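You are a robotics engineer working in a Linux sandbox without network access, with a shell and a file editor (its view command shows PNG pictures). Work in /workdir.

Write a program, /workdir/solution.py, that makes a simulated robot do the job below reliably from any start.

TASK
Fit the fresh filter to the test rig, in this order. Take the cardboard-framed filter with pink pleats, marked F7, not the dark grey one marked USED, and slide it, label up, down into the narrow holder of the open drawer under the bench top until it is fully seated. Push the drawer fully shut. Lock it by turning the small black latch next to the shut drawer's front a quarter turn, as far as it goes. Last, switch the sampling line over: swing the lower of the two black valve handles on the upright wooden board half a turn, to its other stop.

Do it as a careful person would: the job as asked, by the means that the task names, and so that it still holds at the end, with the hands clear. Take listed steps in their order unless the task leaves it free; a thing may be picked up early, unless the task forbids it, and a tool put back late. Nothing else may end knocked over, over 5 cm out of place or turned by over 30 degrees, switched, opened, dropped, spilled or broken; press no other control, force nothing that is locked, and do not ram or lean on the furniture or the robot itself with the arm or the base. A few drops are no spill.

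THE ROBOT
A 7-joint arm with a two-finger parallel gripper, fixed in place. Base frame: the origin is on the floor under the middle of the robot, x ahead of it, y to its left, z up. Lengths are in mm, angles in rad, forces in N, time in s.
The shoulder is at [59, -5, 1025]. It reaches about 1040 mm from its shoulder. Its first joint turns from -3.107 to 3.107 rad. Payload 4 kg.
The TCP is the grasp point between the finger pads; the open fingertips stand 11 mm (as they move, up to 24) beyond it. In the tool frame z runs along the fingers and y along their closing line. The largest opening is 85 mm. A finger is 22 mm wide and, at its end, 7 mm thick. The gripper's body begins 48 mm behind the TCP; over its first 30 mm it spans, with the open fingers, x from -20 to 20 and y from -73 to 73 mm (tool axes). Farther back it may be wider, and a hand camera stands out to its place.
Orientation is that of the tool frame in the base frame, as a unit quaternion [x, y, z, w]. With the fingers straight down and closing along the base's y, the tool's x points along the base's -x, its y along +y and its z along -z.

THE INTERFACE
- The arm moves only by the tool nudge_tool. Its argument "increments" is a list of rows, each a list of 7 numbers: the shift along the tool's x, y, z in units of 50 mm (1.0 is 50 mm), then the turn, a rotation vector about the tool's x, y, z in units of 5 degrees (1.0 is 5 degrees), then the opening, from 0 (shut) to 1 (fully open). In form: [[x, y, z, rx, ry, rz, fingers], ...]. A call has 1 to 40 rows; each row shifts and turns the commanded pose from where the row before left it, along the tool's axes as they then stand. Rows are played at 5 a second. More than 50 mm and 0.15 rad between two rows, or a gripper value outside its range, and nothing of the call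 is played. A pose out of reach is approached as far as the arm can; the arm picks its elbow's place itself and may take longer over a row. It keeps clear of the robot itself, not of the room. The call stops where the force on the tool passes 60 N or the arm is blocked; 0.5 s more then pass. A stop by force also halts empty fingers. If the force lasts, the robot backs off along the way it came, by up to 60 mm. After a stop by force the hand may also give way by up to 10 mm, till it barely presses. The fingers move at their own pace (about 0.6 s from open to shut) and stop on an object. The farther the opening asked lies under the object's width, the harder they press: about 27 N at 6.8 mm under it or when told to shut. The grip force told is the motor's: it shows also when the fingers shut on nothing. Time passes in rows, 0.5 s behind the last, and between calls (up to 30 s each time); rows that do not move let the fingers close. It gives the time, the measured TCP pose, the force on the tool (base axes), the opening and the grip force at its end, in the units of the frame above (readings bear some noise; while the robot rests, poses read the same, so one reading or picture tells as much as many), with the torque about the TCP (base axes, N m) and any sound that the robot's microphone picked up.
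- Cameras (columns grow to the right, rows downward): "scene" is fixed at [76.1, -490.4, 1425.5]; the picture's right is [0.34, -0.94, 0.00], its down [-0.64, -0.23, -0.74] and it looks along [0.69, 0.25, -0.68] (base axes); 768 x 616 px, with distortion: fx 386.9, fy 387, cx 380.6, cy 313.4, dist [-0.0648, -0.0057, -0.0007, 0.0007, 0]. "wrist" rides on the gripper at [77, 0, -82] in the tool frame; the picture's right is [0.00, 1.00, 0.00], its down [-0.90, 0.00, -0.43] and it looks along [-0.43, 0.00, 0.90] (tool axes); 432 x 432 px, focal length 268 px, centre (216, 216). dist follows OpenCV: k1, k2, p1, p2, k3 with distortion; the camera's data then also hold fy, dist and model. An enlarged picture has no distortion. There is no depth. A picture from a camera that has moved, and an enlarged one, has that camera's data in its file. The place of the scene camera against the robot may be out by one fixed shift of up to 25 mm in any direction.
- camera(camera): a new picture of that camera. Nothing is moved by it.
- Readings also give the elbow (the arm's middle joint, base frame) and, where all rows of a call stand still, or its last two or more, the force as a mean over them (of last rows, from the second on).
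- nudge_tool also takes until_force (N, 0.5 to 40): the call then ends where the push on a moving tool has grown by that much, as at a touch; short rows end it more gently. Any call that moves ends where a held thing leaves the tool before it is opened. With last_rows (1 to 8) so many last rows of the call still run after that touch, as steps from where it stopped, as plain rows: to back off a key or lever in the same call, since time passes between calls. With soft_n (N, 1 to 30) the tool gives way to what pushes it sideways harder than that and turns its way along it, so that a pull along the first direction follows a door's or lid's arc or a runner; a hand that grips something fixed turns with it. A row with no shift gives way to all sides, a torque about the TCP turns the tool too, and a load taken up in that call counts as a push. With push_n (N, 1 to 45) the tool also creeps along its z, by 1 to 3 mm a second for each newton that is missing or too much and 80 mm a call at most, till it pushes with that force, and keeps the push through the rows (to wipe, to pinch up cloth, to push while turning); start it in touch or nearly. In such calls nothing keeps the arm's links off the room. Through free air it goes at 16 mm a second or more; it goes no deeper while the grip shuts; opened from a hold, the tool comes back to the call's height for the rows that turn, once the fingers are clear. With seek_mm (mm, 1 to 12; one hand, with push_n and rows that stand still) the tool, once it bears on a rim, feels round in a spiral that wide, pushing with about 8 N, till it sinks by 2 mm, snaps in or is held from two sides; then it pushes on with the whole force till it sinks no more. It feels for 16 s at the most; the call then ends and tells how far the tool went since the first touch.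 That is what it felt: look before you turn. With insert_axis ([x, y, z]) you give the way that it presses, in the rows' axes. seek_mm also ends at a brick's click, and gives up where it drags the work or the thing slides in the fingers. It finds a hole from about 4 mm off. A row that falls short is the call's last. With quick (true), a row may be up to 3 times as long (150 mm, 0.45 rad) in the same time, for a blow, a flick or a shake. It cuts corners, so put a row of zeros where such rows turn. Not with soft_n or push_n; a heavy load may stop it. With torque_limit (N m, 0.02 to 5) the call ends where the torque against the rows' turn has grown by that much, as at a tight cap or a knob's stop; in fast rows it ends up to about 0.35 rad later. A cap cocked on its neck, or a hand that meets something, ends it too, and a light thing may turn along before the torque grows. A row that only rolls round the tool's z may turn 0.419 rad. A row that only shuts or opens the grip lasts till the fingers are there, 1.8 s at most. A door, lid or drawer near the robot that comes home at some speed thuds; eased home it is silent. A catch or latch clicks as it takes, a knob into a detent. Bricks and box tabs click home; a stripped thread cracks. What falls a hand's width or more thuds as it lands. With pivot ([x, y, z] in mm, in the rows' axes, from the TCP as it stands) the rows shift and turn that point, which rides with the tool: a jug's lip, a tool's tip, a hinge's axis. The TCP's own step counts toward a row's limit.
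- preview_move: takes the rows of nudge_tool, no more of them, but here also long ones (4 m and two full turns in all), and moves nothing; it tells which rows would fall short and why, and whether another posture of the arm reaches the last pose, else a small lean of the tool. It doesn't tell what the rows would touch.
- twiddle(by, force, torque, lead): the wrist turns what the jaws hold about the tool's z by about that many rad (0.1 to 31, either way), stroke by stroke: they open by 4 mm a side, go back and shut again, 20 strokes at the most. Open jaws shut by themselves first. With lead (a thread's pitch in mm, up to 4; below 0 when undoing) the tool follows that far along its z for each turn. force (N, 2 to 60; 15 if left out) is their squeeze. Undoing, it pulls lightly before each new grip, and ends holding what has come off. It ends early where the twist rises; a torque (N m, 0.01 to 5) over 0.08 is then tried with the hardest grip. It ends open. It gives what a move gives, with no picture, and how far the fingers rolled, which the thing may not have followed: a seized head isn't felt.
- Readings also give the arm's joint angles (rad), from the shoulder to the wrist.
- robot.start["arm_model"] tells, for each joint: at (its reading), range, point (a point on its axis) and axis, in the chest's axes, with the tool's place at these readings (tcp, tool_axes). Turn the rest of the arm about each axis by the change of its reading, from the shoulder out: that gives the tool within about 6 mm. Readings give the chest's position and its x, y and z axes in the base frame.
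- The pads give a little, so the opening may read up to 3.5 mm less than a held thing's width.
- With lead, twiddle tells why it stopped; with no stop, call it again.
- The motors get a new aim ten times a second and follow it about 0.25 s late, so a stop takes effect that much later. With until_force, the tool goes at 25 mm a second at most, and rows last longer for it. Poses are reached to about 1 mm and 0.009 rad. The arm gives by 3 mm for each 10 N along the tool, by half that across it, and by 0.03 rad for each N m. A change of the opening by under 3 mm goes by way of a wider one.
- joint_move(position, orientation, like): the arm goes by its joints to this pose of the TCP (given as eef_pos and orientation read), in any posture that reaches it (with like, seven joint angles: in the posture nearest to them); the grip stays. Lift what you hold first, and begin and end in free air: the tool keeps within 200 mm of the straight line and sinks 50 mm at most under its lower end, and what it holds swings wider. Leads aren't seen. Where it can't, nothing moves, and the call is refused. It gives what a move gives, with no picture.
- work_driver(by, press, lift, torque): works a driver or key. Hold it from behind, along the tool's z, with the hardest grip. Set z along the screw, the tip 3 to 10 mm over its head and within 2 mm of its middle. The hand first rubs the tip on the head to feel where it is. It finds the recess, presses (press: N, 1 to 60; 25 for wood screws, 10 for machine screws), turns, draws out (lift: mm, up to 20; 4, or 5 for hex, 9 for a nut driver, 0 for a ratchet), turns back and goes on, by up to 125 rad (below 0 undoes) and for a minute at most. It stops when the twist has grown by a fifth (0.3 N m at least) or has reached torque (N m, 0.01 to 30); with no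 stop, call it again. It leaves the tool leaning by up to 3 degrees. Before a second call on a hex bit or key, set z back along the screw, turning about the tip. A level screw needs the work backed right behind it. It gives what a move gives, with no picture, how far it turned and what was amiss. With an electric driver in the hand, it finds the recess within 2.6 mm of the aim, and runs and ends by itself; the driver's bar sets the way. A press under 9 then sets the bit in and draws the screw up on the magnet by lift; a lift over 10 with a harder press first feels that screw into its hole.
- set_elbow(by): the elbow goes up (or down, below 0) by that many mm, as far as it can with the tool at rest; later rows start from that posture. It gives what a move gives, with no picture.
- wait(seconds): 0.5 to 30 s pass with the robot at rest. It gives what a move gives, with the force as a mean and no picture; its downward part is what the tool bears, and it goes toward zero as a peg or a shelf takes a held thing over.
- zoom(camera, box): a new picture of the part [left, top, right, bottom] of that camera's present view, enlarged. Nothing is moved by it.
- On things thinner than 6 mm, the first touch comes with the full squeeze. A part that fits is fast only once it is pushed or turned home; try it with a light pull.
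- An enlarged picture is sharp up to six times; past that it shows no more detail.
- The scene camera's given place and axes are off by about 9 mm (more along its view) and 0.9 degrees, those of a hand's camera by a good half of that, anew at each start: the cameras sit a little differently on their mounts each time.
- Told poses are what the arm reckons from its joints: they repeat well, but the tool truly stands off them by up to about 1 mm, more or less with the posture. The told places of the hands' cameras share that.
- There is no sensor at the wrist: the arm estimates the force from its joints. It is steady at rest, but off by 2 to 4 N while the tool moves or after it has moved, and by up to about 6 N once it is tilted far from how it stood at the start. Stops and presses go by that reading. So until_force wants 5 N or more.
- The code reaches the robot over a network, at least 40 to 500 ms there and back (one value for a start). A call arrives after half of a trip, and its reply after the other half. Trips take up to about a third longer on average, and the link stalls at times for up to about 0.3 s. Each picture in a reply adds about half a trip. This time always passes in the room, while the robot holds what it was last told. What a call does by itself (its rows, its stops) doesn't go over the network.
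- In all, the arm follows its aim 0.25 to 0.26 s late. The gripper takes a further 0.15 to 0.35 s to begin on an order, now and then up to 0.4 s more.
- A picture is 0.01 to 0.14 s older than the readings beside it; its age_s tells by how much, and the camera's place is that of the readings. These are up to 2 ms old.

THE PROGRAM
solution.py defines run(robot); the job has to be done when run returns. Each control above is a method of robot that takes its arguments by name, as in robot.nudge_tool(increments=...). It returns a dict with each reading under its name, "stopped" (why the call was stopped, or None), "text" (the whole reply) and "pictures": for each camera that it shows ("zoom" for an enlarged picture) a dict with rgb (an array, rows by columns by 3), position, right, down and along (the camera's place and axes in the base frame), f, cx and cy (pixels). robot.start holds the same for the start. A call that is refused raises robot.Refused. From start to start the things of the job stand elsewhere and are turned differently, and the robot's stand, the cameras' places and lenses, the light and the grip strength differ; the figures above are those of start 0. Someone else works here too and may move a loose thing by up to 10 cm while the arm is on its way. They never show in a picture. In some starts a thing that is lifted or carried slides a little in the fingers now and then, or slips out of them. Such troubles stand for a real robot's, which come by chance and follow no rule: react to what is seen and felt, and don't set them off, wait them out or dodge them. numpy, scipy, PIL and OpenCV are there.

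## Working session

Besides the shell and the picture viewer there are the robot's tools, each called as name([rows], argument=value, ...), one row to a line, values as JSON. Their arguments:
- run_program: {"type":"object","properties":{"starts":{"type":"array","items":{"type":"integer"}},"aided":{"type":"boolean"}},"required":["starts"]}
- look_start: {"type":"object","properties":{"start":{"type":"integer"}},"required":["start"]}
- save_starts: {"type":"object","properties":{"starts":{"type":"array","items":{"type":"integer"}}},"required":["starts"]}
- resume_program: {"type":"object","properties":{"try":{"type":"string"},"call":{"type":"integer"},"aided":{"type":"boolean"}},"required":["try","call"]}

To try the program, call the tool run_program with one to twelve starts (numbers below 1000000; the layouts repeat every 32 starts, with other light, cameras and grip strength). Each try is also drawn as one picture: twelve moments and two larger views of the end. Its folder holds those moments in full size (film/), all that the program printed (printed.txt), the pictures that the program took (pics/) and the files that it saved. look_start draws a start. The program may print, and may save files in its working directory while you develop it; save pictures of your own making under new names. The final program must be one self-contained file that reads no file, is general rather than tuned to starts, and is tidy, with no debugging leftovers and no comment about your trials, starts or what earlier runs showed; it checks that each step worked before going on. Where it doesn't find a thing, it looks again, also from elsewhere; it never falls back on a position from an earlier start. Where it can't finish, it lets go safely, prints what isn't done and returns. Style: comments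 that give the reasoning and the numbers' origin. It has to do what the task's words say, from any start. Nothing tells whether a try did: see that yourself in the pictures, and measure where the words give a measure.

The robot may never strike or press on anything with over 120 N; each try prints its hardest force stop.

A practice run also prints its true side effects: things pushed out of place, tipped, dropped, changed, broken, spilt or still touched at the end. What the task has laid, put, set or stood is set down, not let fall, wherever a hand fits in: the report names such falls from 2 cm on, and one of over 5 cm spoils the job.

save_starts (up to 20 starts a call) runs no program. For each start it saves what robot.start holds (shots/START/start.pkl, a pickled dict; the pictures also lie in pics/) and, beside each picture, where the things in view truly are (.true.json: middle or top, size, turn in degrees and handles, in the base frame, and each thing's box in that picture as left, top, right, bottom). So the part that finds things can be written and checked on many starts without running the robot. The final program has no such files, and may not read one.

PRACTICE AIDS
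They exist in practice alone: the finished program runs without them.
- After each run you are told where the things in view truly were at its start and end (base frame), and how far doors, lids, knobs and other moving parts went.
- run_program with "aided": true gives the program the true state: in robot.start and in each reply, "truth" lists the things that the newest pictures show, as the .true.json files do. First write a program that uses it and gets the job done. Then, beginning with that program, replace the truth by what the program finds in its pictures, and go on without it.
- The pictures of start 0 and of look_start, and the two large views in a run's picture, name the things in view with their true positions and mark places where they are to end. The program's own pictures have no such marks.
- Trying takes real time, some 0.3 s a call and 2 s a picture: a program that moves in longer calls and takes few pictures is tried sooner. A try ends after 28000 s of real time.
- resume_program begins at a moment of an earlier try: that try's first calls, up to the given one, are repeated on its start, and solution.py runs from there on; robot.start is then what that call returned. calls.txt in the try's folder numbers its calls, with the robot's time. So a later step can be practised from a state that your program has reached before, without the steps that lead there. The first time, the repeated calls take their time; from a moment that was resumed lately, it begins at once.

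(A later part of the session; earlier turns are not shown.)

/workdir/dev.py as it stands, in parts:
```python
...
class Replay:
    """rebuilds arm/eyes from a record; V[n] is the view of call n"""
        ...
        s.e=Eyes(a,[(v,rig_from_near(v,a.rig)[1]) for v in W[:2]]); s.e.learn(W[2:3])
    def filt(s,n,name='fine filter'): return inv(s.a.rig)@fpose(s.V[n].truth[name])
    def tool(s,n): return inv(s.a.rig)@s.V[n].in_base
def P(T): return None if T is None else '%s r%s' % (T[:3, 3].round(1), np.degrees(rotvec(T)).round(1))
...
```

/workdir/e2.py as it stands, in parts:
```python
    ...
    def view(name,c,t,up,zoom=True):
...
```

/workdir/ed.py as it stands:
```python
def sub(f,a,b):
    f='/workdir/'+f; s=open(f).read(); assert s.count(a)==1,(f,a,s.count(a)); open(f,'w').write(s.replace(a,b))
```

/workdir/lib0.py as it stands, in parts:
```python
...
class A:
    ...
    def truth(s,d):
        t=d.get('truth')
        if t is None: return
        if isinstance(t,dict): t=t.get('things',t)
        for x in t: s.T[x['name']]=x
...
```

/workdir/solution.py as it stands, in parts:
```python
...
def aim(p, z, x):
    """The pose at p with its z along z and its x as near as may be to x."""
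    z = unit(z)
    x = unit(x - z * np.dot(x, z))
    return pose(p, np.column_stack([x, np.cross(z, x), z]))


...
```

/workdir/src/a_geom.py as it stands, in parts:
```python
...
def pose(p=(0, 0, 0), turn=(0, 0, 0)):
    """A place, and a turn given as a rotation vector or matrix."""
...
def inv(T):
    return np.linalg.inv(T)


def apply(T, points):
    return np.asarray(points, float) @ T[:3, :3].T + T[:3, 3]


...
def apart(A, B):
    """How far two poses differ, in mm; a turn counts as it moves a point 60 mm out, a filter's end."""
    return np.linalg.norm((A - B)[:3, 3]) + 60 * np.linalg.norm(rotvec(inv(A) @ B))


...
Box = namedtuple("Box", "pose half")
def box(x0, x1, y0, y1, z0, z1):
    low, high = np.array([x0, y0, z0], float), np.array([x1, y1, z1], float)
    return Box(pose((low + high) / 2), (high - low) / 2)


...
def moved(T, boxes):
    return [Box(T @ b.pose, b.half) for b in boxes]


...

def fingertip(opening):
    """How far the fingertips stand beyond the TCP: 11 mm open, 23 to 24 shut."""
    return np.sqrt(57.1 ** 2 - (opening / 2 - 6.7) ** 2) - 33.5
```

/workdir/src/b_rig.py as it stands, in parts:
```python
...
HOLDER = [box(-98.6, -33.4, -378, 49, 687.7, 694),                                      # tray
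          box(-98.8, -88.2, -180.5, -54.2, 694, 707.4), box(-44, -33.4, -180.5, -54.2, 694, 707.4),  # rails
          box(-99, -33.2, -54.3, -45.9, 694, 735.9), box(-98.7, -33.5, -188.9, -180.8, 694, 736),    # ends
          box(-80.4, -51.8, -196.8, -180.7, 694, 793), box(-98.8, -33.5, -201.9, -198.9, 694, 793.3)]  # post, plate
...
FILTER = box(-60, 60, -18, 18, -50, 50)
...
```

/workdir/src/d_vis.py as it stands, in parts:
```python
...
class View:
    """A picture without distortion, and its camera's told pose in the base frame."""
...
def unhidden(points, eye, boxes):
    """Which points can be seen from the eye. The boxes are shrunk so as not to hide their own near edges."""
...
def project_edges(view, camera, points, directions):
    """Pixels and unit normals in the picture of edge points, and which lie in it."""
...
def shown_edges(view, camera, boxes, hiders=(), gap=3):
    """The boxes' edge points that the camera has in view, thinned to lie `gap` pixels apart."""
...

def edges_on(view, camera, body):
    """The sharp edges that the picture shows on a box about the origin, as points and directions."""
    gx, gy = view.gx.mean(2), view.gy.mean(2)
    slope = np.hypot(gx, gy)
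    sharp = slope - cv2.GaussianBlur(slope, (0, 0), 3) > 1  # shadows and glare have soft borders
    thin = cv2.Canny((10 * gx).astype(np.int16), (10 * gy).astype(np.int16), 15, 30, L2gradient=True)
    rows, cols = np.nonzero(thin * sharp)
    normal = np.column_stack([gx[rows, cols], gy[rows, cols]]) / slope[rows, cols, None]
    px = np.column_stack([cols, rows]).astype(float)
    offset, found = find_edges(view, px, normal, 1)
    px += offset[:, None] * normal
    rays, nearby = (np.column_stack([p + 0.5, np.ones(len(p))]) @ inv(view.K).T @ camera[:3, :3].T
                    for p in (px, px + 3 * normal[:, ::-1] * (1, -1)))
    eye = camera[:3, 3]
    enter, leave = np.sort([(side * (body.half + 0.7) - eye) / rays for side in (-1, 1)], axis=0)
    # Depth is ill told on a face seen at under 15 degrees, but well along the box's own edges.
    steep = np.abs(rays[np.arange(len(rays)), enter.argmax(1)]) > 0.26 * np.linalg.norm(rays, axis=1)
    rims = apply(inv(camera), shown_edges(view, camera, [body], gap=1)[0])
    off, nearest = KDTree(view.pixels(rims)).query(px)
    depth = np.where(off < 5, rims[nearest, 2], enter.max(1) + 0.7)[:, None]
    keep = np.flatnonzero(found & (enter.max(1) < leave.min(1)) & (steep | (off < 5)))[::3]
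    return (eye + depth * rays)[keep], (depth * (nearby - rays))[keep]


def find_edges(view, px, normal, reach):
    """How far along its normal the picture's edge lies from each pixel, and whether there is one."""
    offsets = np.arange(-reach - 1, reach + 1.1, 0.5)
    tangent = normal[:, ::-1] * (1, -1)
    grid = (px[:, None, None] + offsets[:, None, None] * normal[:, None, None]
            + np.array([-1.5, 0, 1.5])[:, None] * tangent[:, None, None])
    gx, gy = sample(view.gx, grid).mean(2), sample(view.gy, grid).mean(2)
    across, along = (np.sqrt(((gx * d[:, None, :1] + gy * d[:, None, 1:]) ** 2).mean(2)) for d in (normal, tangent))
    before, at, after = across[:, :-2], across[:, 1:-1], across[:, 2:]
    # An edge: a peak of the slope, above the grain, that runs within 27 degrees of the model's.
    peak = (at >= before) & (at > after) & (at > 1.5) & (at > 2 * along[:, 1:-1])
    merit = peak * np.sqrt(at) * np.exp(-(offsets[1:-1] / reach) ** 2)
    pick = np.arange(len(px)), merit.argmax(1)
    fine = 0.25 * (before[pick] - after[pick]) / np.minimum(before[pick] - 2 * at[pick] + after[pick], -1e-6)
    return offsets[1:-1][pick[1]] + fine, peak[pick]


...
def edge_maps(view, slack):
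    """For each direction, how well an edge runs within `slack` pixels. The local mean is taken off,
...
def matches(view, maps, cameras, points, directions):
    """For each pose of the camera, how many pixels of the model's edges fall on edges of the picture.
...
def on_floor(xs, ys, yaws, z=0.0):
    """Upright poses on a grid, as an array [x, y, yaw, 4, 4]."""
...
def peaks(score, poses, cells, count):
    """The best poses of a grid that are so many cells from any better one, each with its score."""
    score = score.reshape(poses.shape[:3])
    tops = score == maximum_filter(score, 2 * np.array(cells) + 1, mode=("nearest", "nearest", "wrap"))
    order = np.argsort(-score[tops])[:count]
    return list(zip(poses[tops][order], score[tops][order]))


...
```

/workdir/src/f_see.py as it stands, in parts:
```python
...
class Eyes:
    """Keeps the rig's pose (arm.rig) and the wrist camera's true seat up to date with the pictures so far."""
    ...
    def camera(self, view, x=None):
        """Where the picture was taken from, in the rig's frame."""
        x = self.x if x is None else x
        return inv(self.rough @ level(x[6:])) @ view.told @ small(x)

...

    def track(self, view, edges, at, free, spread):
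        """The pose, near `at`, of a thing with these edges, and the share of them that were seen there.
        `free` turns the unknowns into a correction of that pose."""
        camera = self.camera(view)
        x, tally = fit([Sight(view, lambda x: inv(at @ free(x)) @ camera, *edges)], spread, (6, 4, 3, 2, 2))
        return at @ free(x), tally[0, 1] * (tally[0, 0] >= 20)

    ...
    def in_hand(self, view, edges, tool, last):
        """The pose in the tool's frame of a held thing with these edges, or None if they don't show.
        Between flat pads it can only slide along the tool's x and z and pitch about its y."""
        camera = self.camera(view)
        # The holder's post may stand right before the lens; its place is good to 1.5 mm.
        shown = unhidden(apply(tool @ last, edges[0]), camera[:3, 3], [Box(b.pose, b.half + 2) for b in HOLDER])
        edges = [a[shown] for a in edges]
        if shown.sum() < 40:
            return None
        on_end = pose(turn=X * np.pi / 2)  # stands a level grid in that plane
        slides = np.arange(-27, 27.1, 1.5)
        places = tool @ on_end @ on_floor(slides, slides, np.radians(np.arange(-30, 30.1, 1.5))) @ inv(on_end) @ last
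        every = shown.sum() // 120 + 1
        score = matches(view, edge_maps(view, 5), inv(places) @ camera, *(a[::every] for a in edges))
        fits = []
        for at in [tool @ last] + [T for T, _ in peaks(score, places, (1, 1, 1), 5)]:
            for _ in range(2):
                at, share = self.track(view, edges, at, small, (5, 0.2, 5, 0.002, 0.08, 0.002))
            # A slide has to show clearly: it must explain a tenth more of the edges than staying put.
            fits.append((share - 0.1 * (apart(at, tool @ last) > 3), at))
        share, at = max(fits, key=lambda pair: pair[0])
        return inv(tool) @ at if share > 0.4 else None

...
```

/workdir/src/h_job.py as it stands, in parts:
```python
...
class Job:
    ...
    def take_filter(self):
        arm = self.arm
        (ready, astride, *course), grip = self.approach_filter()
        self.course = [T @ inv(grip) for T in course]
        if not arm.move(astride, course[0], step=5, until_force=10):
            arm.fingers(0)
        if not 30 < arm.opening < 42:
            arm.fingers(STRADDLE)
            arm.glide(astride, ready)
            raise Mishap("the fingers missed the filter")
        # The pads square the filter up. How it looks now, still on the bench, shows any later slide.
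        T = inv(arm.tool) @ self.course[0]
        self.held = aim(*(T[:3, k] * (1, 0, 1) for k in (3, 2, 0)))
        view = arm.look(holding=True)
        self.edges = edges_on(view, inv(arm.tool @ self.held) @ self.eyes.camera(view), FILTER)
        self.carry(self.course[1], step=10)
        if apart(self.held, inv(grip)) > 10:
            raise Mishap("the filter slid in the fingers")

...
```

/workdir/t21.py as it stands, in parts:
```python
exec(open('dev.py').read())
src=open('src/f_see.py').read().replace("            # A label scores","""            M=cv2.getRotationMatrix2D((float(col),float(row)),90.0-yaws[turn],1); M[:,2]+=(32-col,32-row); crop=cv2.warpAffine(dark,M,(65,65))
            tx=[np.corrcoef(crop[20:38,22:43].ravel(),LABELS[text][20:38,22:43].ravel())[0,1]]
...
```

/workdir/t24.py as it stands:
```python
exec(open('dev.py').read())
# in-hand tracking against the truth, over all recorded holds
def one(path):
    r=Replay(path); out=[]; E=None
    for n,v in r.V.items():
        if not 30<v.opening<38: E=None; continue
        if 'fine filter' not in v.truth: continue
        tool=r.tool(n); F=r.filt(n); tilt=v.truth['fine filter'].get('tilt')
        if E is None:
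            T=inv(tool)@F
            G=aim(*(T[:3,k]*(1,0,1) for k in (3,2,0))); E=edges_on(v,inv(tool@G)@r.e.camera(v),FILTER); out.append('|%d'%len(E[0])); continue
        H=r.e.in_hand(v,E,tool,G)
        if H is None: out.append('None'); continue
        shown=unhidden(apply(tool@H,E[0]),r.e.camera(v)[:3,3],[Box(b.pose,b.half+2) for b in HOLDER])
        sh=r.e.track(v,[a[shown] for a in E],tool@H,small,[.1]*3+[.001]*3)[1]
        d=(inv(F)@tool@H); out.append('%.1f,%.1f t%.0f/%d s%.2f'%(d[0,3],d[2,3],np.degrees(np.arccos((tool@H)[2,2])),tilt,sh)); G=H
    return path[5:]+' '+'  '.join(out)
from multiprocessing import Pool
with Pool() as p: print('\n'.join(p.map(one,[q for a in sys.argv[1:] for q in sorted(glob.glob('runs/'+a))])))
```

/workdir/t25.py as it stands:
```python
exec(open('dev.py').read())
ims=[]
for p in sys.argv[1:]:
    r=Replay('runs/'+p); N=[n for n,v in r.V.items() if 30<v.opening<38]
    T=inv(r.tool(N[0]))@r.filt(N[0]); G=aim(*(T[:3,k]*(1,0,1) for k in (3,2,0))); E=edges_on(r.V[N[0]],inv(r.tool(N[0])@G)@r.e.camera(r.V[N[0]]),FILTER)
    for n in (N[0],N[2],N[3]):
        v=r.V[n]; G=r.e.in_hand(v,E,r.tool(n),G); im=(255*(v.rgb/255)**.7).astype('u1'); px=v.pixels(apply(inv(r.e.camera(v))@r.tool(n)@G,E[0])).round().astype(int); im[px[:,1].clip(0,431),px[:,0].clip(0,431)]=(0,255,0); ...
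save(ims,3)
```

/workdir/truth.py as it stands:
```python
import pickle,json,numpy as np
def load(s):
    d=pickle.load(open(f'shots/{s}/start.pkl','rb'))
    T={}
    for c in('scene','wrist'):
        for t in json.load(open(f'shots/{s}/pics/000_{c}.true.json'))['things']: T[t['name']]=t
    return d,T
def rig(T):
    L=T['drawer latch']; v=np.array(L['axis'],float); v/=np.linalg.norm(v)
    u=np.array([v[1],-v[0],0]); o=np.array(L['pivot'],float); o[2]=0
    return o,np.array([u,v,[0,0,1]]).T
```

```bash
cd /workdir && cat > p1.py <<'E'
from ed import sub
s=open('src/d_vis.py').read()
a=s.index('def edges_on'); b=s.index('def find_edges')
s=s[:a]+'''def edges_on(view, camera, body, hiders):
    """The sharp edges that the picture shows on a box about the origin, as points and directions."""
    gx, gy = view.gx.mean(2), view.gy.mean(2)
    slope = np.hypot(gx, gy)
    sharp = slope - cv2.GaussianBlur(slope, (0, 0), 3) > 1  # shadows and glare have soft borders
    thin = cv2.Canny((10 * gx).astype(np.int16), (10 * gy).astype(np.int16), 15, 30, L2gradient=True)
    _, line, stats, _ = cv2.connectedComponentsWithStats(thin * sharp)
    rows, cols = np.nonzero((line > 0) & (stats[line, cv2.CC_STAT_AREA] >= 15))  # grain gives short specks
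    normal = np.column_stack([gx[rows, cols], gy[rows, cols]]) / slope[rows, cols, None]
    px = np.column_stack([cols, rows]).astype(float)
    offset, found = find_edges(view, px, normal, 1)
    px += offset[:, None] * normal
    rays, nearby = (np.column_stack([p + 0.5, np.ones(len(p))]) @ inv(view.K).T @ camera[:3, :3].T
                    for p in (px, px + 3 * normal[:, ::-1] * (1, -1)))
    eye = camera[:3, 3]
    enter, leave = np.sort([(side * (body.half + 0.7) - eye) / rays for side in (-1, 1)], axis=0)
    # Depth is ill told on a face seen at under 15 degrees, but well along the box's own rims.
    # An edge that runs across a rim belongs to something behind the box.
    steep = np.abs(rays[np.arange(len(rays)), enter.argmax(1)]) > 0.26 * np.linalg.norm(rays, axis=1)
    rims = shown_edges(view, camera, [body], gap=1)
    rim_px, rim_normal, _ = project_edges(view, camera, *rims)
    off, nearest = KDTree(rim_px).query(px)
    along_rim = np.abs((rim_normal[nearest] * normal).sum(1)) > 0.95
    depth = np.where(off < 5, apply(inv(camera), rims[0])[nearest, 2], enter.max(1) + 0.7)[:, None]
    points = eye + depth * rays
    keep = found & (enter.max(1) < leave.min(1)) & np.where(off < 5, along_rim, steep) & unhidden(points, eye, hiders)
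    return points[keep][::3], (depth * (nearby - rays))[keep][::3]


'''+s[b:]
open('src/d_vis.py','w').write(s)
sub('src/a_geom.py','''def fingertip(''','''PALM = box(-20, 20, -73, 73, -78, -48)  # where the gripper's body begins, in the tool frame


def fingertip(''')
sub('src/f_see.py','''        shown = unhidden(apply(tool @ last, edges[0]), camera[:3, 3], [Box(b.pose, b.half + 2) for b in HOLDER])
''','''        hiders = [Box(b.pose, b.half + 2) for b in HOLDER] + moved(tool, [PALM])
        shown = unhidden(apply(tool @ last, edges[0]), camera[:3, 3], hiders)
''')
sub('src/h_job.py','''self.eyes.camera(view), FILTER)''','''self.eyes.camera(view), FILTER,
                              moved(inv(self.held), [PALM]))''')
sub('t24.py','r.e.camera(v),FILTER)','r.e.camera(v),FILTER,moved(inv(G),[PALM]))')
sub('t25.py','r.e.camera(r.V[N[0]]),FILTER)','r.e.camera(r.V[N[0]]),FILTER,moved(inv(G),[PALM]))')
E
python3 p1.py && time python3 t24.py '011_*' '010_*' '009_*' && python3 t25.py 011_start17 011_start6 011_start10
```

```text
011_start10 |716  0.6,-0.3 t8/8 s0.95  -0.8,0.4 t0/0 s0.87  0.2,0.5 t0/0 s0.90  0.0,-0.2 t0/0 s0.89  0.4,0.1 t0/0 s0.82  |692  -1.2,-0.5 t8/9 s0.99  -1.1,-0.0 t0/1 s0.93  -0.4,-0.5 t0/1 s0.94  -1.2,-0.2 t0/0 s0.93  -0.9,-0.3 t0/0 s0.86  |647  -0.2,0.2 t8/7 s0.93  0.2,2.2 t4/3 s0.79  -2.0,-1.3 t2/1 s0.52  0.3,2.0 t1/1 s0.76  0.2,1.7 t0/0 s0.77  1.1,0.4 t0/0 s0.52  0.3,-0.1 t0/0 s0.71
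011_start11 |607  -0.3,-0.1 t0/0 s0.98  -0.9,0.6 t0/0 s0.87  0.2,0.1 t0/0 s0.88  0.2,0.6 t0/0 s0.86  -0.8,0.2 t0/0 s0.85
011_start12 |481  0.2,1.1 t14/13 s1.00  -0.6,0.8 t0/1 s0.97  -0.7,0.0 t0/1 s0.96  -1.2,0.7 t0/1 s0.96  -0.9,0.6 t1/0 s0.96
011_start13 |595  -0.1,-0.1 t0/0 s0.92  |599  0.4,0.4 t0/0 s0.98  -0.3,-0.1 t0/0 s0.87  -0.5,0.3 t0/0 s0.88  0.0,0.4 t0/0 s0.87  -0.3,0.2 t0/0 s0.90
011_start14 |467  0.3,-0.4 t0/0 s1.00  -1.1,-0.4 t1/1 s0.92  -0.8,-0.9 t0/1 s0.93  -0.9,-0.1 t0/1 s0.91  -1.6,-0.5 t0/0 s0.90
011_start17 |479  0.4,0.1 t8/7 s1.00  1.3,7.4 t1/1 s0.60  -0.5,1.2 t4/4 s0.89  0.1,1.2 t2/1 s0.85  0.2,1.2 t3/3 s0.91  -0.3,1.2 t3/3 s0.91  -0.4,1.3 t1/1 s0.89  0.3,0.8 t1/0 s0.86
011_start29 |672  0.1,0.4 t14/15 s0.96  0.5,0.4 t0/1 s0.90  0.6,0.9 t1/1 s0.90  0.3,0.2 t0/1 s0.90  0.4,0.7 t0/1 s0.89
011_start5 |508  -0.1,-0.5 t0/1 s1.00  0.1,0.6 t0/1 s0.92  -0.0,0.2 t0/1 s0.97  -0.3,0.3 t0/1 s0.97  -0.4,0.6 t0/0 s0.95
011_start6 |570  0.2,0.4 t0/0 s0.99  2.8,-0.8 t0/0 s0.86  2.5,0.1 t0/1 s0.87  2.2,-0.4 t0/1 s0.87  2.8,-0.1 t0/0 s0.86
011_start7 |521  -0.2,-0.0 t0/0 s0.99  -1.5,0.3 t0/1 s0.86  -0.5,0.1 t0/1 s0.92  -0.7,0.2 t1/1 s0.88  -1.3,0.1 t0/0 s0.88
011_start8 |431  -0.6,-0.4 t0/0 s1.00  0.3,0.0 t1/0 s0.94  0.1,0.4 t0/0 s0.94  0.4,-0.3 t0/0 s0.94  0.7,0.5 t1/0 s0.93
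011_start9 |521  -0.6,-0.3 t0/0 s0.98  -0.4,-0.4 t0/0 s0.97  0.1,0.1 t0/0 s0.96  0.3,0.0 t1/1 s0.95  -0.1,0.6 t0/0 s0.94
010_start1 |479  0.3,-0.2 t0/0 s0.99  0.3,-0.2 t1/0 s0.91  0.4,0.2 t0/0 s0.93  0.3,-0.2 t0/1 s0.93  0.6,0.8 t0/1 s0.97
010_start17 
010_start2 |587  -1.1,0.4 t8/7 s0.98  -1.1,-0.3 t1/1 s0.87  -1.0,0.4 t0/1 s0.87  -1.3,-0.2 t0/1 s0.88  -0.6,-0.1 t1/0 s0.87
010_start22 |423  0.3,0.4 t8/7 s0.99  0.6,0.3 t0/0 s0.93  0.9,-0.2 t0/0 s0.93  0.2,0.8 t0/0 s0.96  -0.2,0.5 t1/0 s0.99
010_start29 
010_start4 |505  -0.2,-0.5 t14/15 s1.00  0.8,-0.3 t1/1 s0.94  0.8,0.3 t1/0 s0.96  1.3,0.7 t0/0 s0.93  1.3,0.6 t0/0 s0.96
009_start1 
009_start2 
009_start3 |481  -0.4,0.2 t1/1 s0.99  0.3,-0.1 t2/2 s1.00  -0.0,0.1 t2/2 s0.99  0.7,0.4 t3/3 s1.00  -0.3,-0.0 t2/2 s0.99  0.5,0.3 t1/1 s0.98
real	1m27.016s
user	2m42.698s
sys	0m0.949s
```

View /workdir/pics/m.png

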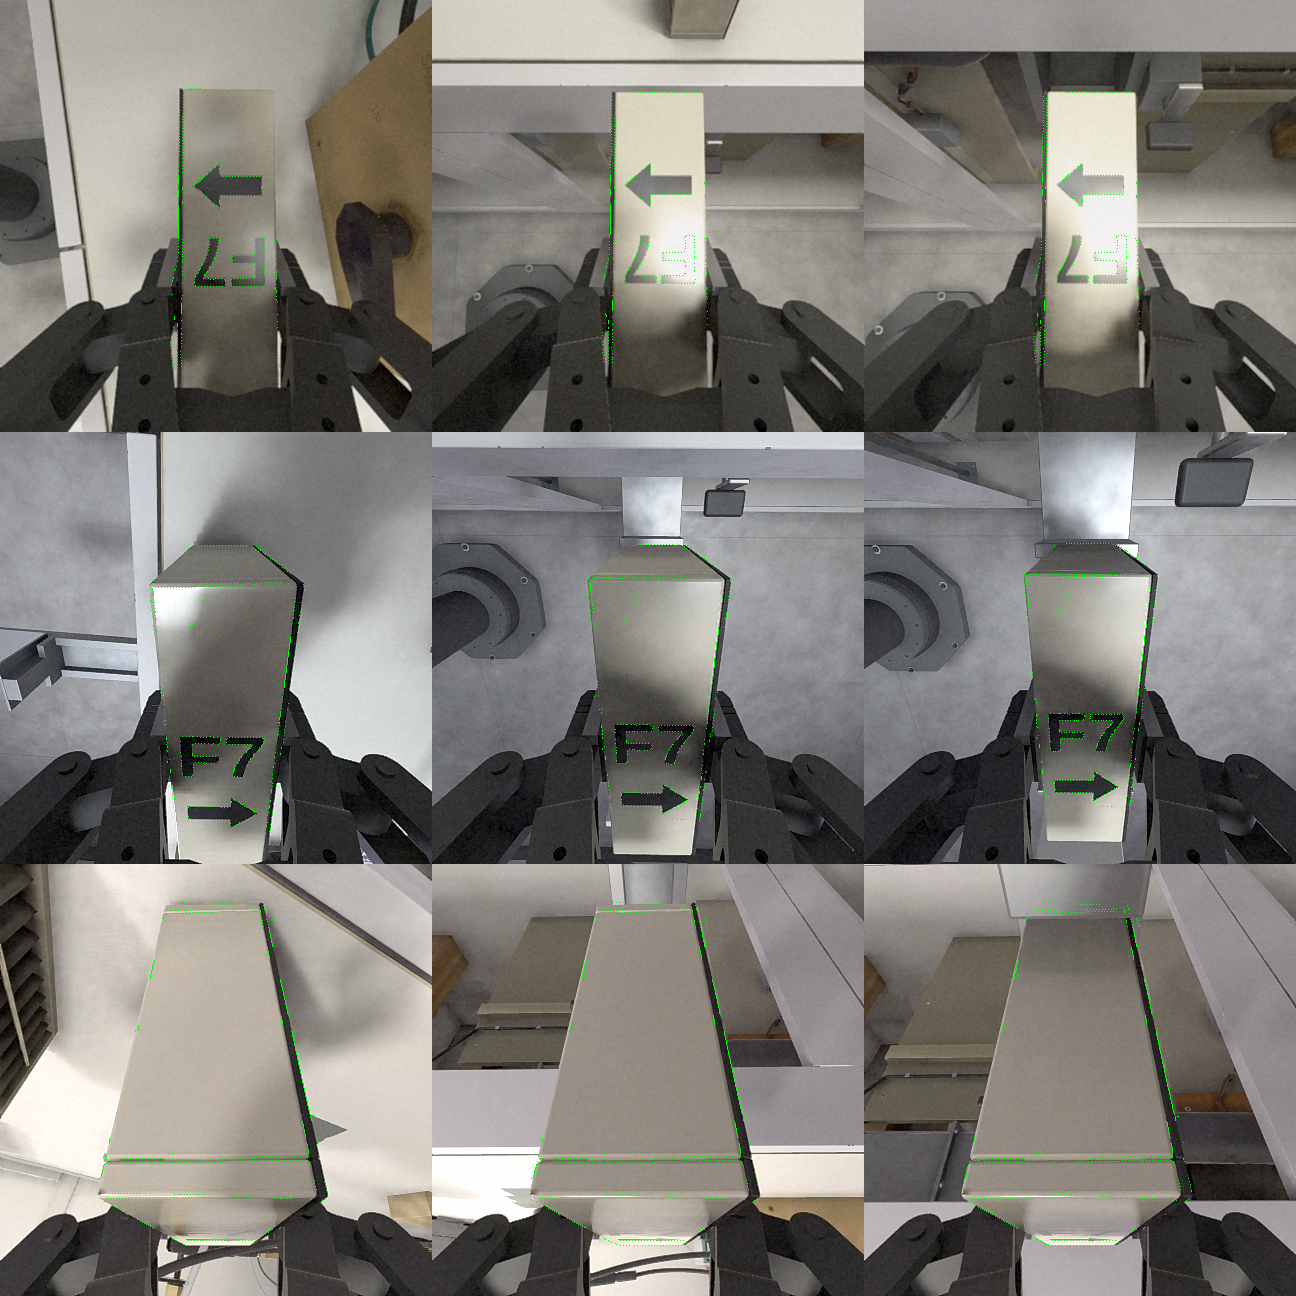

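```bash
cd /workdir && cat > t27.py <<'E'
exec(open('dev.py').read())
for p,ks in (('011_start17',(2,3)),('011_start6',(2,))):
    r=Replay('runs/'+p); N=[n for n,v in r.V.items() if 30<v.opening<38]
    T=inv(r.tool(N[0]))@r.filt(N[0]); G=aim(*(T[:3,k]*(1,0,1) for k in (3,2,0))); E=edges_on(r.V[N[0]],inv(r.tool(N[0])@G)@r.e.camera(r.V[N[0]]),FILTER,moved(inv(G),[PALM]))
    for k in ks:
        n=N[k]; v=r.V[n]; tool=r.tool(n); F=r.filt(n)
        print(p,k,'truth in last frame',P(inv(tool@G)@F),v.truth['fine filter'])
        tr=r.e.track
        def track(*a):
            at,s=tr(*a); print('   ',P(inv(tool@G)@a[2]),'->',P(inv(tool@G)@at),round(s,2)); return at,s
        r.e.track=track; r.e.in_hand(v,E,tool,G); r.e.track=tr
E
python3 t27.py
```

```text
011_start17 2 truth in last frame [ 0.1 -0.3 -2.4] r[-0.1 -0.2  0.1] {'name': 'fine filter', 'centre': [548.0, -85.0, 916.0], 'size': [36.0, 120.0, 100.0], 'yaw': 135.0, 'tilt': 1, 'foot_top_z': [865.0, 967.0]}
    [-0.  0.  0.] r[-0. -0. -0.] -> [ 0.5 -0.4 -1.1] r[ 0.1 -1.6  0. ] 0.82
    [ 0.5 -0.4 -1.1] r[ 0.1 -1.6  0. ] -> [ 0.3 -0.5 -1.5] r[ 0.2 -1.4 -0. ] 0.84
    [5.1 0.  5. ] r[-0.  -7.5 -0. ] -> [ 3.1 -0.2  2.6] r[ 0. -4.  0.] 0.64
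    [ 3.1 -0.2  2.6] r[ 0. -4.  0.] -> [ 1.  -0.4 -0.7] r[ 0.1 -2.2  0. ] 0.81
    [6.2 0.  8.1] r[-0. -9. -0.] -> [ 4.5 -0.   4.7] r[ 0.  -5.5  0. ] 0.61
    [ 4.5 -0.   4.7] r[ 0.  -5.5  0. ] -> [ 3.  -0.2  2.5] r[ 0.  -3.9  0.1] 0.64
    [-13.3   0.    2.8] r[ 0. 15.  0.] -> [-12.4  -0.    0.6] r[ 0.  14.2 -0. ] 0.4
    [-12.4  -0.    0.6] r[ 0.  14.2 -0. ] -> [-10.7  -0.1  -0.5] r[ 0.  12.1 -0. ] 0.41
    [-10.    0.    5.6] r[ 0.  10.5  0. ] -> [-10.6   0.    5. ] r[-0.  10.7 -0. ] 0.31
    [-10.6   0.    5. ] r[-0.  10.7 -0. ] -> [-12.3   0.    3.4] r[-0.  11.9 -0. ] 0.33
    [-4.  0.  9.] r[0. 3. 0.] -> [-6.7 -0.   7.6] r[ 0.   5.1 -0. ] 0.38
    [-6.7 -0.   7.6] r[ 0.   5.1 -0. ] -> [-6.9 -0.   7.5] r[ 0.   5.3 -0. ] 0.38
011_start17 3 truth in last frame [ 0.3  0.4 -2.4] r[ 0.  -5.6 -0.1] {'name': 'fine filter', 'centre': [553.0, -84.0, 793.0], 'size': [36.0, 120.0, 100.0], 'yaw': 135.0, 'tilt': 4, 'foot_top_z': [739.0, 848.0]}
    [-0.  0.  0.] r[ 0. -0.  0.] -> [-0.2 -0.3 -1.2] r[ 0.1 -1.3 -0. ] 0.88
    [-0.2 -0.3 -1.2] r[ 0.1 -1.3 -0. ] -> [-0.4 -0.3 -1.4] r[ 0.1 -1.1 -0. ] 0.87
    [3.4 0.  4. ] r[-0. -6. -0.] -> [ 0.1 -0.2 -0.8] r[ 0.1 -1.8 -0. ] 0.87
    [ 0.1 -0.2 -0.8] r[ 0.1 -1.8 -0. ] -> [-0.4 -0.3 -1.3] r[ 0.1 -1.2 -0. ] 0.87
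    [1.3 0.  1.3] r[-0. -3. -0.] -> [-0.1 -0.2 -1. ] r[ 0.1 -1.5 -0. ] 0.88
    [-0.1 -0.2 -1. ] r[ 0.1 -1.5 -0. ] -> [-0.4 -0.3 -1.4] r[ 0.1 -1.2 -0. ] 0.88
    [-2.4  0.  -2.2] r[0.  1.5 0. ] -> [-0.4 -0.3 -1.3] r[ 0.1 -1.2 -0. ] 0.89
    [-0.4 -0.3 -1.3] r[ 0.1 -1.2 -0. ] -> [-0.4 -0.3 -1.4] r[ 0.1 -1.1 -0. ] 0.88
    [-18.9  -0.    6.9] r[ 0. 21.  0.] -> [-19.5   0.    8.4] r[-0. 22. -0.] 0.38
    [-19.5   0.    8.4] r[-0. 22. -0.] -> [-19.7   0.    8.3] r[-0.  22.2 -0. ] 0.38
    [-11.8   0.    8.4] r[ 0.  10.5  0. ] -> [-11.4   0.   10. ] r[-0.  10.1  0. ] 0.37
    [-11.4   0.   10. ] r[-0.  10.1  0. ] -> [-11.3   0.   10.1] r[-0.   9.8  0. ] 0.38
011_start6 2 truth in last frame [-1.3  0.9 -5.1] r[ 0.2  0.2 -0.4] {'name': 'fine filter', 'centre': [652.0, 230.0, 913.0], 'size': [36.0, 120.0, 100.0], 'yaw': 0.0, 'tilt': 0, 'foot_top_z': [863.0, 963.0]}
    [0. 0. 0.] r[0. 0. 0.] -> [ 0.7  0.1 -0.3] r[-0.  -1.5  0. ] 0.36
    [ 0.7  0.1 -0.3] r[-0.  -1.5  0. ] -> [ 0.7  0.1 -0.2] r[-0.  -1.5  0. ] 0.36
    [ 1.5  0.  -6. ] r[0. 0. 0.] -> [ 1.5 -0.1 -5.9] r[ 0.  -0.1 -0.1] 0.86
    [ 1.5 -0.1 -5.9] r[ 0.  -0.1 -0.1] -> [ 1.5 -0.1 -5.9] r[ 0.  -0.1 -0.1] 0.86
    [-7.8  0.   8.2] r[ 0.  13.5 -0. ] -> [-7.   0.   7.6] r[-0.  12.2  0. ] 0.33
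    [-7.   0.   7.6] r[-0.  12.2  0. ] -> [-7.   0.1  7.6] r[-0.  12.2  0. ] 0.33
    [-1.9  0.  10.2] r[ 0.  16.5 -0. ] -> [-2.2  0.1 11. ] r[-0.  16.6  0. ] 0.38
    [-2.2  0.1 11. ] r[-0.  16.6  0. ] -> [-2.2  0.1 11. ] r[-0.  16.6  0. ] 0.37
    [30.8  0.  13. ] r[  0. -12.   0.] -> [31.4  0.  13.4] r[ -0.  -12.7   0. ] 0.28
    [31.4  0.  13.4] r[ -0.  -12.7   0. ] -> [31.4  0.1 13.4] r[ -0.  -12.7   0. ] 0.29
    [3.8 0.  6.3] r[ 0.  9. -0.] -> [4. 0. 8.] r[-0.   9.3  0. ] 0.31
    [4. 0. 8.] r[-0.   9.3  0. ] -> [4.1 0.1 8.6] r[-0.   9.3  0. ] 0.35
```

```bash
cd /workdir && cat > t27.py <<'E'
exec(open('dev.py').read())
for p,ks in (('011_start17',(1,2,)),):
    r=Replay('runs/'+p); N=[n for n,v in r.V.items() if 30<v.opening<38]
    T=inv(r.tool(N[0]))@r.filt(N[0]); G=aim(*(T[:3,k]*(1,0,1) for k in (3,2,0))); E=edges_on(r.V[N[0]],inv(r.tool(N[0])@G)@r.e.camera(r.V[N[0]]),FILTER,moved(inv(G),[PALM]))
    H=G
    for k in ks:
        n=N[k]; v=r.V[n]; tool=r.tool(n); F=r.filt(n)
        print(p,k,'truth in last frame',P(inv(tool@G)@F),v.truth['fine filter'])
        tr=r.e.track
        def track(*a):
            at,s=tr(*a); print('   ',P(inv(tool@G)@a[2]),'->',P(inv(tool@G)@at),round(s,2)); return at,s
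        r.e.track=track; H=r.e.in_hand(v,E,tool,H); r.e.track=tr
E
python3 t27.py; grep -E "in_hand|TROUBLE|proud" runs/011_start6/log.txt runs/011_start17/log.txt
```

```text
011_start17 1 truth in last frame [-0.7 -0.3  0.5] r[-8.1  0.1 -0. ] {'name': 'fine filter', 'centre': [531.0, 221.0, 972.0], 'size': [36.0, 120.0, 100.0], 'yaw': -144.0, 'tilt': 7, 'foot_top_z': [920.0, 1024.0]}
    [-0.  0.  0.] r[ 0. -0.  0.] -> [-0.4  0.4  0.4] r[-0.1  0.  -0.1] 1.0
    [-0.4  0.4  0.4] r[-0.1  0.  -0.1] -> [-0.4  0.4  0.5] r[-0.1  0.  -0.1] 1.0
    [1.1 0.  3. ] r[ 0.  -1.5 -0. ] -> [-0.3  0.4  0.5] r[-0.1 -0.  -0.1] 1.0
    [-0.3  0.4  0.5] r[-0.1 -0.  -0.1] -> [-0.4  0.4  0.5] r[-0.1  0.  -0.1] 1.0
    [3.2 0.  5.6] r[ 0.  -4.5 -0. ] -> [-0.2  0.4  0.5] r[-0.1 -0.1 -0.1] 1.0
    [-0.2  0.4  0.5] r[-0.1 -0.1 -0.1] -> [-0.4  0.4  0.5] r[-0.1  0.  -0.1] 1.0
    [-1.7  0.  -0.9] r[0.  1.5 0. ] -> [-0.4  0.4  0.4] r[-0.1  0.1 -0.1] 1.0
    [-0.4  0.4  0.4] r[-0.1  0.1 -0.1] -> [-0.4  0.4  0.5] r[-0.1  0.  -0.1] 1.0
    [13.2  0.   7.7] r[ -0.  -16.5  -0. ] -> [9.4 0.1 4.1] r[ -0. -12.   0.] 0.53
    [9.4 0.1 4.1] r[ -0. -12.   0.] -> [2.  0.4 0.6] r[-0.1 -2.8  0. ] 0.92
    [3.  0.  5.8] r[ -0.  -13.5  -0. ] -> [2.  0.  2.1] r[ -0.  -12.1   0. ] 0.47
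    [2.  0.  2.1] r[ -0.  -12.1   0. ] -> [1.8 0.  1.8] r[ -0.  -11.8   0. ] 0.46
011_start17 2 truth in last frame [ 0.1 -0.3 -2.4] r[-0.1 -0.2  0.1] {'name': 'fine filter', 'centre': [548.0, -85.0, 916.0], 'size': [36.0, 120.0, 100.0], 'yaw': 135.0, 'tilt': 1, 'foot_top_z': [865.0, 967.0]}
    [-0.4  0.4  0.5] r[-0.1  0.  -0.1] -> [-0.4  0.3  2.8] r[-0.1  0.3 -0.1] 0.39
    [-0.4  0.3  2.8] r[-0.1  0.3 -0.1] -> [1.3 0.1 4.9] r[-0.  -1.4 -0.1] 0.63
    [1.7 0.4 3. ] r[-0.1 -3.  -0.1] -> [2.2 0.3 6.2] r[-0.1 -2.3 -0.1] 0.58
    [2.2 0.3 6.2] r[-0.1 -2.3 -0.1] -> [2.3 0.2 6.3] r[-0.1 -2.3 -0.1] 0.61
    [-12.    0.4   4. ] r[-0.1 13.5 -0.1] -> [-12.8   0.5   5.2] r[-0.1 15.  -0.1] 0.33
    [-12.8   0.5   5.2] r[-0.1 15.  -0.1] -> [-12.7   0.4   5.9] r[-0.1 15.5 -0.1] 0.37
    [-17.1   0.4   6. ] r[-0.1 19.5 -0.1] -> [-16.4   0.4   5.3] r[-0.1 18.9 -0.1] 0.31
    [-16.4   0.4   5.3] r[-0.1 18.9 -0.1] -> [-16.3   0.5   5.3] r[-0.1 18.7 -0.1] 0.31
    [ 0.3  0.4 15.6] r[-0.1  1.5 -0.1] -> [-3.9  0.5 12.8] r[-0.1  7.  -0.1] 0.41
    [-3.9  0.5 12.8] r[-0.1  7.  -0.1] -> [-4.6  0.5 12.2] r[-0.1  7.7 -0.1] 0.39
    [ 7.5  0.4 13.1] r[-0.1  1.5 -0.1] -> [ 6.4  0.5 11.7] r[-0.1  2.3 -0.1] 0.34
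    [ 6.4  0.5 11.7] r[-0.1  2.3 -0.1] -> [ 5.8  0.6 10.9] r[-0.2  2.9 -0.1] 0.35
runs/011_start6/log.txt:in_hand moved [ 0.  -0.1 -0.6] r[ 0. -0. -0.] at [-199.4   52.8  970.4] r[   0.    -0.4 -175.4] TRUE [-201.   52.  970.] r[  -0.   -0. -175.] tilt 0
runs/011_start6/log.txt:in_hand moved [ 1.4  0.  -5.3] r[ 0. -0. -0.] at [ -65.  -103.2  912.2] r[ 0.1 -0.3 90.3] TRUE [ -66. -104.  913.] r[ 0.  0. 90.] tilt 0
runs/011_start6/log.txt:in_hand moved [ 0.2 -0.1 -4.8] r[ 0.  -0.1 -0. ] at [ -67.2 -105.5  794.1] r[ 0.3  0.2 89.8] TRUE [ -68. -106.  794.] r[ 0.  0. 90.] tilt 1
runs/011_start6/log.txt:in_hand moved [-0.5 -0.1 -0.5] r[ 0.   0.3 -0. ] at [ -66.  -117.8  796.7] r[ 0.1  0.4 89.7] TRUE [ -67. -118.  797.] r[ 0.  0. 90.] tilt 1
runs/011_start6/log.txt:in_hand moved [0.4 0.1 0.4] r[-0.  -0.1 -0. ] at [ -64.8 -117.3  744.8] r[ 0.3 -0.2 90. ] TRUE [ -66. -118.  745.] r[ 0.  0. 90.] tilt 0
runs/011_start6/log.txt:proud 0.7
runs/011_start6/log.txt:proud -0.8
runs/011_start17/log.txt:in_hand moved [-0.3  0.4  0.5] r[-0.1 -0.  -0.1] at [-297.6   98.3  972. ] r[ 7.9 -0.8 -8.9] TRUE [-297.5   97.7  972. ] r[ 0.   0.  -8.9] tilt 7
runs/011_start17/log.txt:in_hand moved [ 5.  -0.2  4.6] r[ 0.1 -5.5  0. ] at [ -68.3 -110.4  923.4] r[ -4.1  -4.2 -89.9] TRUE [ -68.8 -106.3  916. ] r[  0.    0.  -89.9] tilt 1
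runs/011_start17/log.txt:in_hand moved [-4.3 -0.3 -4.7] r[ 0.1  2.7 -0. ] at [ -66.4 -102.4  795.4] r[  2.2   2.2 -89.9] TRUE [ -66.  -102.1  793. ] r[  0.    0.  -89.9] tilt 4
runs/011_start17/log.txt:in_hand moved [-0.1 -0.3 -0.1] r[0.1 0.3 0. ] at [ -66.2 -117.   796.5] r[  0.3  -0.1 -90.4] TRUE [ -66.  -116.2  794. ] r[ -0.   -0.  -90.9] tilt 1
runs/011_start17/log.txt:in_hand moved [-0.6 -0.1 -0.4] r[0.  1.5 0. ] at [ -65.9 -116.1  787. ] r[  2.    1.3 -90.2] TRUE [ -65.3 -115.5  785. ] r[  0.    0.  -89.9] tilt 3
runs/011_start17/log.txt:proud 44.7
runs/011_start17/log.txt:in_hand moved [-0.6  0.1 -0.2] r[-0.   0.4 -0. ] at [ -65.9 -116.1  795.7] r[  1.7   1.7 -90.3] TRUE [ -66.  -116.2  794. ] r[  0.    0.  -89.9] tilt 3
runs/011_start17/log.txt:in_hand moved [ 0.6 -0.1  0.2] r[ 0.  -0.2  0. ] at [ -66.1 -117.5  797. ] r[ -0.2  -0.4 -90.2] TRUE [ -66.  -117.7  795. ] r[  0.    0.  -89.9] tilt 1
runs/011_start17/log.txt:in_hand moved [ 0.3  0.  -0.2] r[-0.  -1.1 -0. ] at [ -66.3 -116.8  746.5] r[ -1.   -1.3 -90.1] TRUE [ -66.  -116.2  745. ] r[  0.    0.  -89.9] tilt 0
runs/011_start17/log.txt:proud 3.5
runs/011_start17/log.txt:proud -1.2
```

```bash
cd /workdir && cat > p2.py <<'E'
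s=open('src/f_see.py').read()
a=s.index('        on_end = pose(turn=X'); b=s.index('        share, at = max(fits, key=lambda pair')
s=s[:a]+'''        few = [a[::shown.sum() // 120 + 1] for a in edges]
        on_end = tool @ pose(turn=X * np.pi / 2)  # stands a level grid in that plane

        def around(at, steps, maps, count):
            places = on_end @ on_floor(steps, steps, np.radians(steps)) @ inv(on_end) @ at
            return [T for T, _ in peaks(matches(view, maps, inv(places) @ camera, *few), places, (1, 1, 1), count)]

        # First 30 mm and degrees each way, then finely, since a pen stroke's two edges are easily mixed up.
        rough, fine = around(tool @ last, np.linspace(-30, 30, 41), edge_maps(view, 5), 4), edge_maps(view, 2)
        fits = []
        for at in [tool @ last] + [around(T, np.linspace(-5, 5, 21), fine, 1)[0] for T in [tool @ last] + rough]:
            at, share = self.track(view, edges, at, small, (5, 0.2, 5, 0.002, 0.08, 0.002), (3, 2, 2, 2))
            # A slide has to show clearly: it must explain a tenth more of the edges than staying put.
            fits.append((share - 0.1 * (apart(at, tool @ last) > 3), at))
'''+s[b:]
s=s.replace('def track(self, view, edges, at, free, spread):','def track(self, view, edges, at, free, spread, reaches=(6, 4, 3, 2, 2)):').replace('*edges)], spread, (6, 4, 3, 2, 2))','*edges)], spread, reaches)')
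open('src/f_see.py','w').write(s)
E
python3 p2.py && time python3 t24.py '011_*' '010_*' '009_start3'
```

```text
011_start10 |716  0.6,-0.3 t8/8 s0.95  -0.8,0.4 t0/0 s0.87  0.1,0.5 t0/0 s0.90  -0.0,-0.2 t0/0 s0.89  0.5,0.1 t0/0 s0.81  |692  -1.2,-0.5 t8/9 s0.99  -1.1,0.0 t0/1 s0.93  -0.4,-0.5 t0/1 s0.93  -1.5,-0.3 t0/0 s0.91  -1.0,-0.3 t0/0 s0.87  |647  -0.2,0.2 t8/7 s0.93  0.3,2.6 t4/3 s0.80  3.1,0.7 t1/1 s0.52  0.3,2.0 t1/1 s0.76  0.3,1.7 t0/0 s0.77  1.3,0.4 t0/0 s0.52  0.2,0.6 t0/0 s0.73
011_start11 |607  -0.3,-0.1 t0/0 s0.98  -0.9,0.6 t0/0 s0.86  0.2,0.0 t0/0 s0.88  0.1,0.6 t0/0 s0.86  -0.8,0.2 t0/0 s0.86
011_start12 |481  0.2,1.1 t14/13 s1.00  -0.9,0.9 t0/1 s0.99  -0.5,0.0 t0/1 s0.96  -1.3,0.7 t0/1 s0.96  -0.8,0.6 t0/0 s0.96
011_start13 |595  -0.0,-0.2 t0/0 s0.91  |599  0.4,0.4 t0/0 s0.99  -0.4,-0.0 t0/0 s0.88  -0.5,0.3 t0/0 s0.88  0.1,0.4 t0/0 s0.87  -0.4,0.2 t0/0 s0.89
011_start14 |467  0.3,-0.4 t0/0 s1.00  -0.8,-0.5 t0/1 s0.91  -0.8,-0.9 t0/1 s0.93  -1.1,-0.1 t0/1 s0.92  -2.0,-0.4 t1/0 s0.91
011_start17 |479  0.4,0.1 t8/7 s1.00  2.8,9.5 t3/1 s0.59  1.8,8.1 t4/4 s0.59  2.2,10.5 t1/1 s0.51  2.0,9.5 t3/3 s0.51  1.3,8.9 t3/3 s0.51  1.1,10.0 t0/1 s0.51  2.3,9.4 t1/0 s0.53
011_start29 |672  0.1,0.4 t14/15 s0.95  0.8,0.6 t0/1 s0.91  0.4,0.8 t1/1 s0.91  0.1,0.1 t0/1 s0.88  0.5,0.7 t0/1 s0.89
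011_start5 |508  -0.1,-0.5 t0/1 s1.00  0.3,0.4 t0/1 s0.94  0.1,0.2 t0/1 s0.95  -0.5,0.4 t0/1 s0.95  -0.4,0.6 t0/0 s0.96
011_start6 |570  0.2,0.4 t0/0 s0.99  2.8,-0.8 t0/0 s0.86  2.6,0.2 t0/1 s0.86  2.3,-0.3 t0/1 s0.87  2.8,-0.1 t0/0 s0.85
011_start7 |521  -0.2,-0.1 t0/0 s0.99  -2.6,-3.1 t1/1 s0.60  -1.6,-1.9 t1/1 s0.69  -2.0,-2.4 t1/1 s0.64  -1.1,0.1 t0/0 s0.91
011_start8 |431  -0.5,-0.4 t0/0 s1.00  0.2,0.0 t1/0 s0.94  0.1,0.4 t0/0 s0.94  0.3,-0.3 t0/0 s0.94  0.7,0.5 t1/0 s0.93
011_start9 |521  -0.6,-0.3 t0/0 s0.98  -0.4,-0.4 t0/0 s0.97  0.0,0.1 t0/0 s0.96  0.3,0.1 t1/1 s0.95  -0.2,0.5 t0/0 s0.94
010_start1 |479  0.3,-0.2 t0/0 s0.99  0.1,-0.4 t0/0 s0.91  0.3,0.1 t0/0 s0.95  0.1,-0.3 t0/1 s0.94  0.6,0.8 t0/1 s0.97
010_start17 
010_start2 |587  -1.1,0.4 t8/7 s0.98  -1.1,-0.3 t1/1 s0.87  -1.0,0.4 t0/1 s0.88  -1.2,-0.3 t0/1 s0.88  -0.9,-0.0 t0/0 s0.85
010_start22 |423  0.3,0.4 t8/7 s0.99  0.1,0.7 t1/0 s0.94  0.8,-0.2 t0/0 s0.93  0.3,0.8 t0/0 s0.96  0.2,0.1 t0/0 s0.99
010_start29 
010_start4 |505  -0.2,-0.5 t14/15 s1.00  1.2,-0.6 t1/1 s0.91  0.8,0.3 t0/0 s0.96  1.7,0.6 t0/0 s0.94  1.7,0.4 t0/0 s0.93
009_start3 |481  -0.4,0.2 t1/1 s0.99  0.4,-0.1 t2/2 s1.00  0.0,0.1 t2/2 s0.99  0.7,0.4 t3/3 s1.00  -0.3,-0.0 t2/2 s0.99  0.4,0.3 t1/1 s0.98
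real	1m40.030s
user	3m12.622s
sys	0m1.160s
```

```bash
cd /workdir && cat > t28.py <<'E'
exec(open('dev.py').read())
def one(path):
    r=Replay(path); out=[]; E=None
    for n,v in r.V.items():
        if not 30<v.opening<38: E=None; continue
        if 'fine filter' not in v.truth: continue
        tool=r.tool(n); F=r.filt(n); tilt=v.truth['fine filter'].get('tilt')
        if E is None:
            T=inv(tool)@F
            G=aim(*(T[:3,k]*(1,0,1) for k in (3,2,0))); E=edges_on(v,inv(tool@G)@r.e.camera(v),FILTER,moved(inv(G),[PALM])); continue
        out.append(dict(name=path[5:]+'#%d'%n,view=v.__dict__,cam=r.e.camera(v),E=E,tool=tool,G=G,F=F,tilt=tilt))
    return out
from multiprocessing import Pool
with Pool() as p: C=sum(p.map(one,[q for a in sys.argv[1:] for q in sorted(glob.glob('runs/'+a))]),[])
pickle.dump(C,open('holds.pkl','wb')); print(len(C))
E
python3 t28.py '011_*' '010_*' 009_start3; nproc
cat > t29.py <<'E'
exec(open('dev.py').read())
C=pickle.load(open('holds.pkl','rb'))
def mk(c):
    v=View.__new__(View); v.__dict__=c['view']; e=Eyes.__new__(Eyes); e.camera=lambda view:c['cam']; return v,e
for c in C:
    if 'start17' in c['name'] or 'start7' in c['name'] or 'start6' in c['name']:
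        v,e=mk(c); at=pose(c['F'][:3,3],(c['tool']@c['G'])[:3,:3])
        for _ in range(3): at,s=e.track(v,c['E'],at,small,(5,1,5,0.01,0.08,0.01))
        print(c['name'],P(inv(c['tool']@c['G'])@at),round(s,2))
E
python3 t29.py
```

```text
102
2
011_start17#17 [-0.4  0.4  0.5] r[-0.1  0.1 -0.2] 1.0
011_start17#19 [ 0.2 -0.6 -1.6] r[ 0.2 -1.3 -0.2] 0.85
011_start17#21 [-0.4 -0.2 -1.4] r[ 0.3 -1.1 -0.2] 0.89
011_start17#23 [-0.4 -0.7 -1.5] r[ 0.3 -1.2 -0.1] 0.85
011_start17#25 [-0.7 -0.5 -1.4] r[ 0.3  0.2 -0. ] 0.91
011_start17#27 [-1.2 -0.4 -1.4] r[0.2 0.3 0.1] 0.92
011_start17#29 [-0.8 -0.6 -1.3] r[ 0.2  0.3 -0. ] 0.89
011_start17#31 [-0.6 -0.5 -1.5] r[ 0.3 -0.7 -0.2] 0.87
011_start6#16 [ 0.  -0.2 -0.6] r[-0.  0. -0.] 0.99
011_start6#18 [ 1.5  0.2 -5.9] r[ 0.3 -0.1 -0.1] 0.86
011_start6#20 [  1.7  -0.  -10.7] r[ 0.3 -0.2 -0.1] 0.86
011_start6#22 [  1.2  -0.2 -11.2] r[ 0.3  0.1 -0.1] 0.87
011_start6#24 [  1.6  -0.1 -10.8] r[ 0.3 -0.1 -0.3] 0.84
011_start7#20 [-0.1  1.6  0.2] r[-0.   0.2  0. ] 0.41
011_start7#22 [0.4 1.1 0.7] r[-0.2 -0.5  0.2] 0.9
011_start7#24 [0.5 0.2 3.4] r[-0.1  1.5 -0.4] 0.61
011_start7#26 [0.2 1.2 0.5] r[-0.1 -0.2  0.1] 0.89
011_start7#28 [0.9 0.1 3.3] r[-0.2  1.3 -0.3] 0.6
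```

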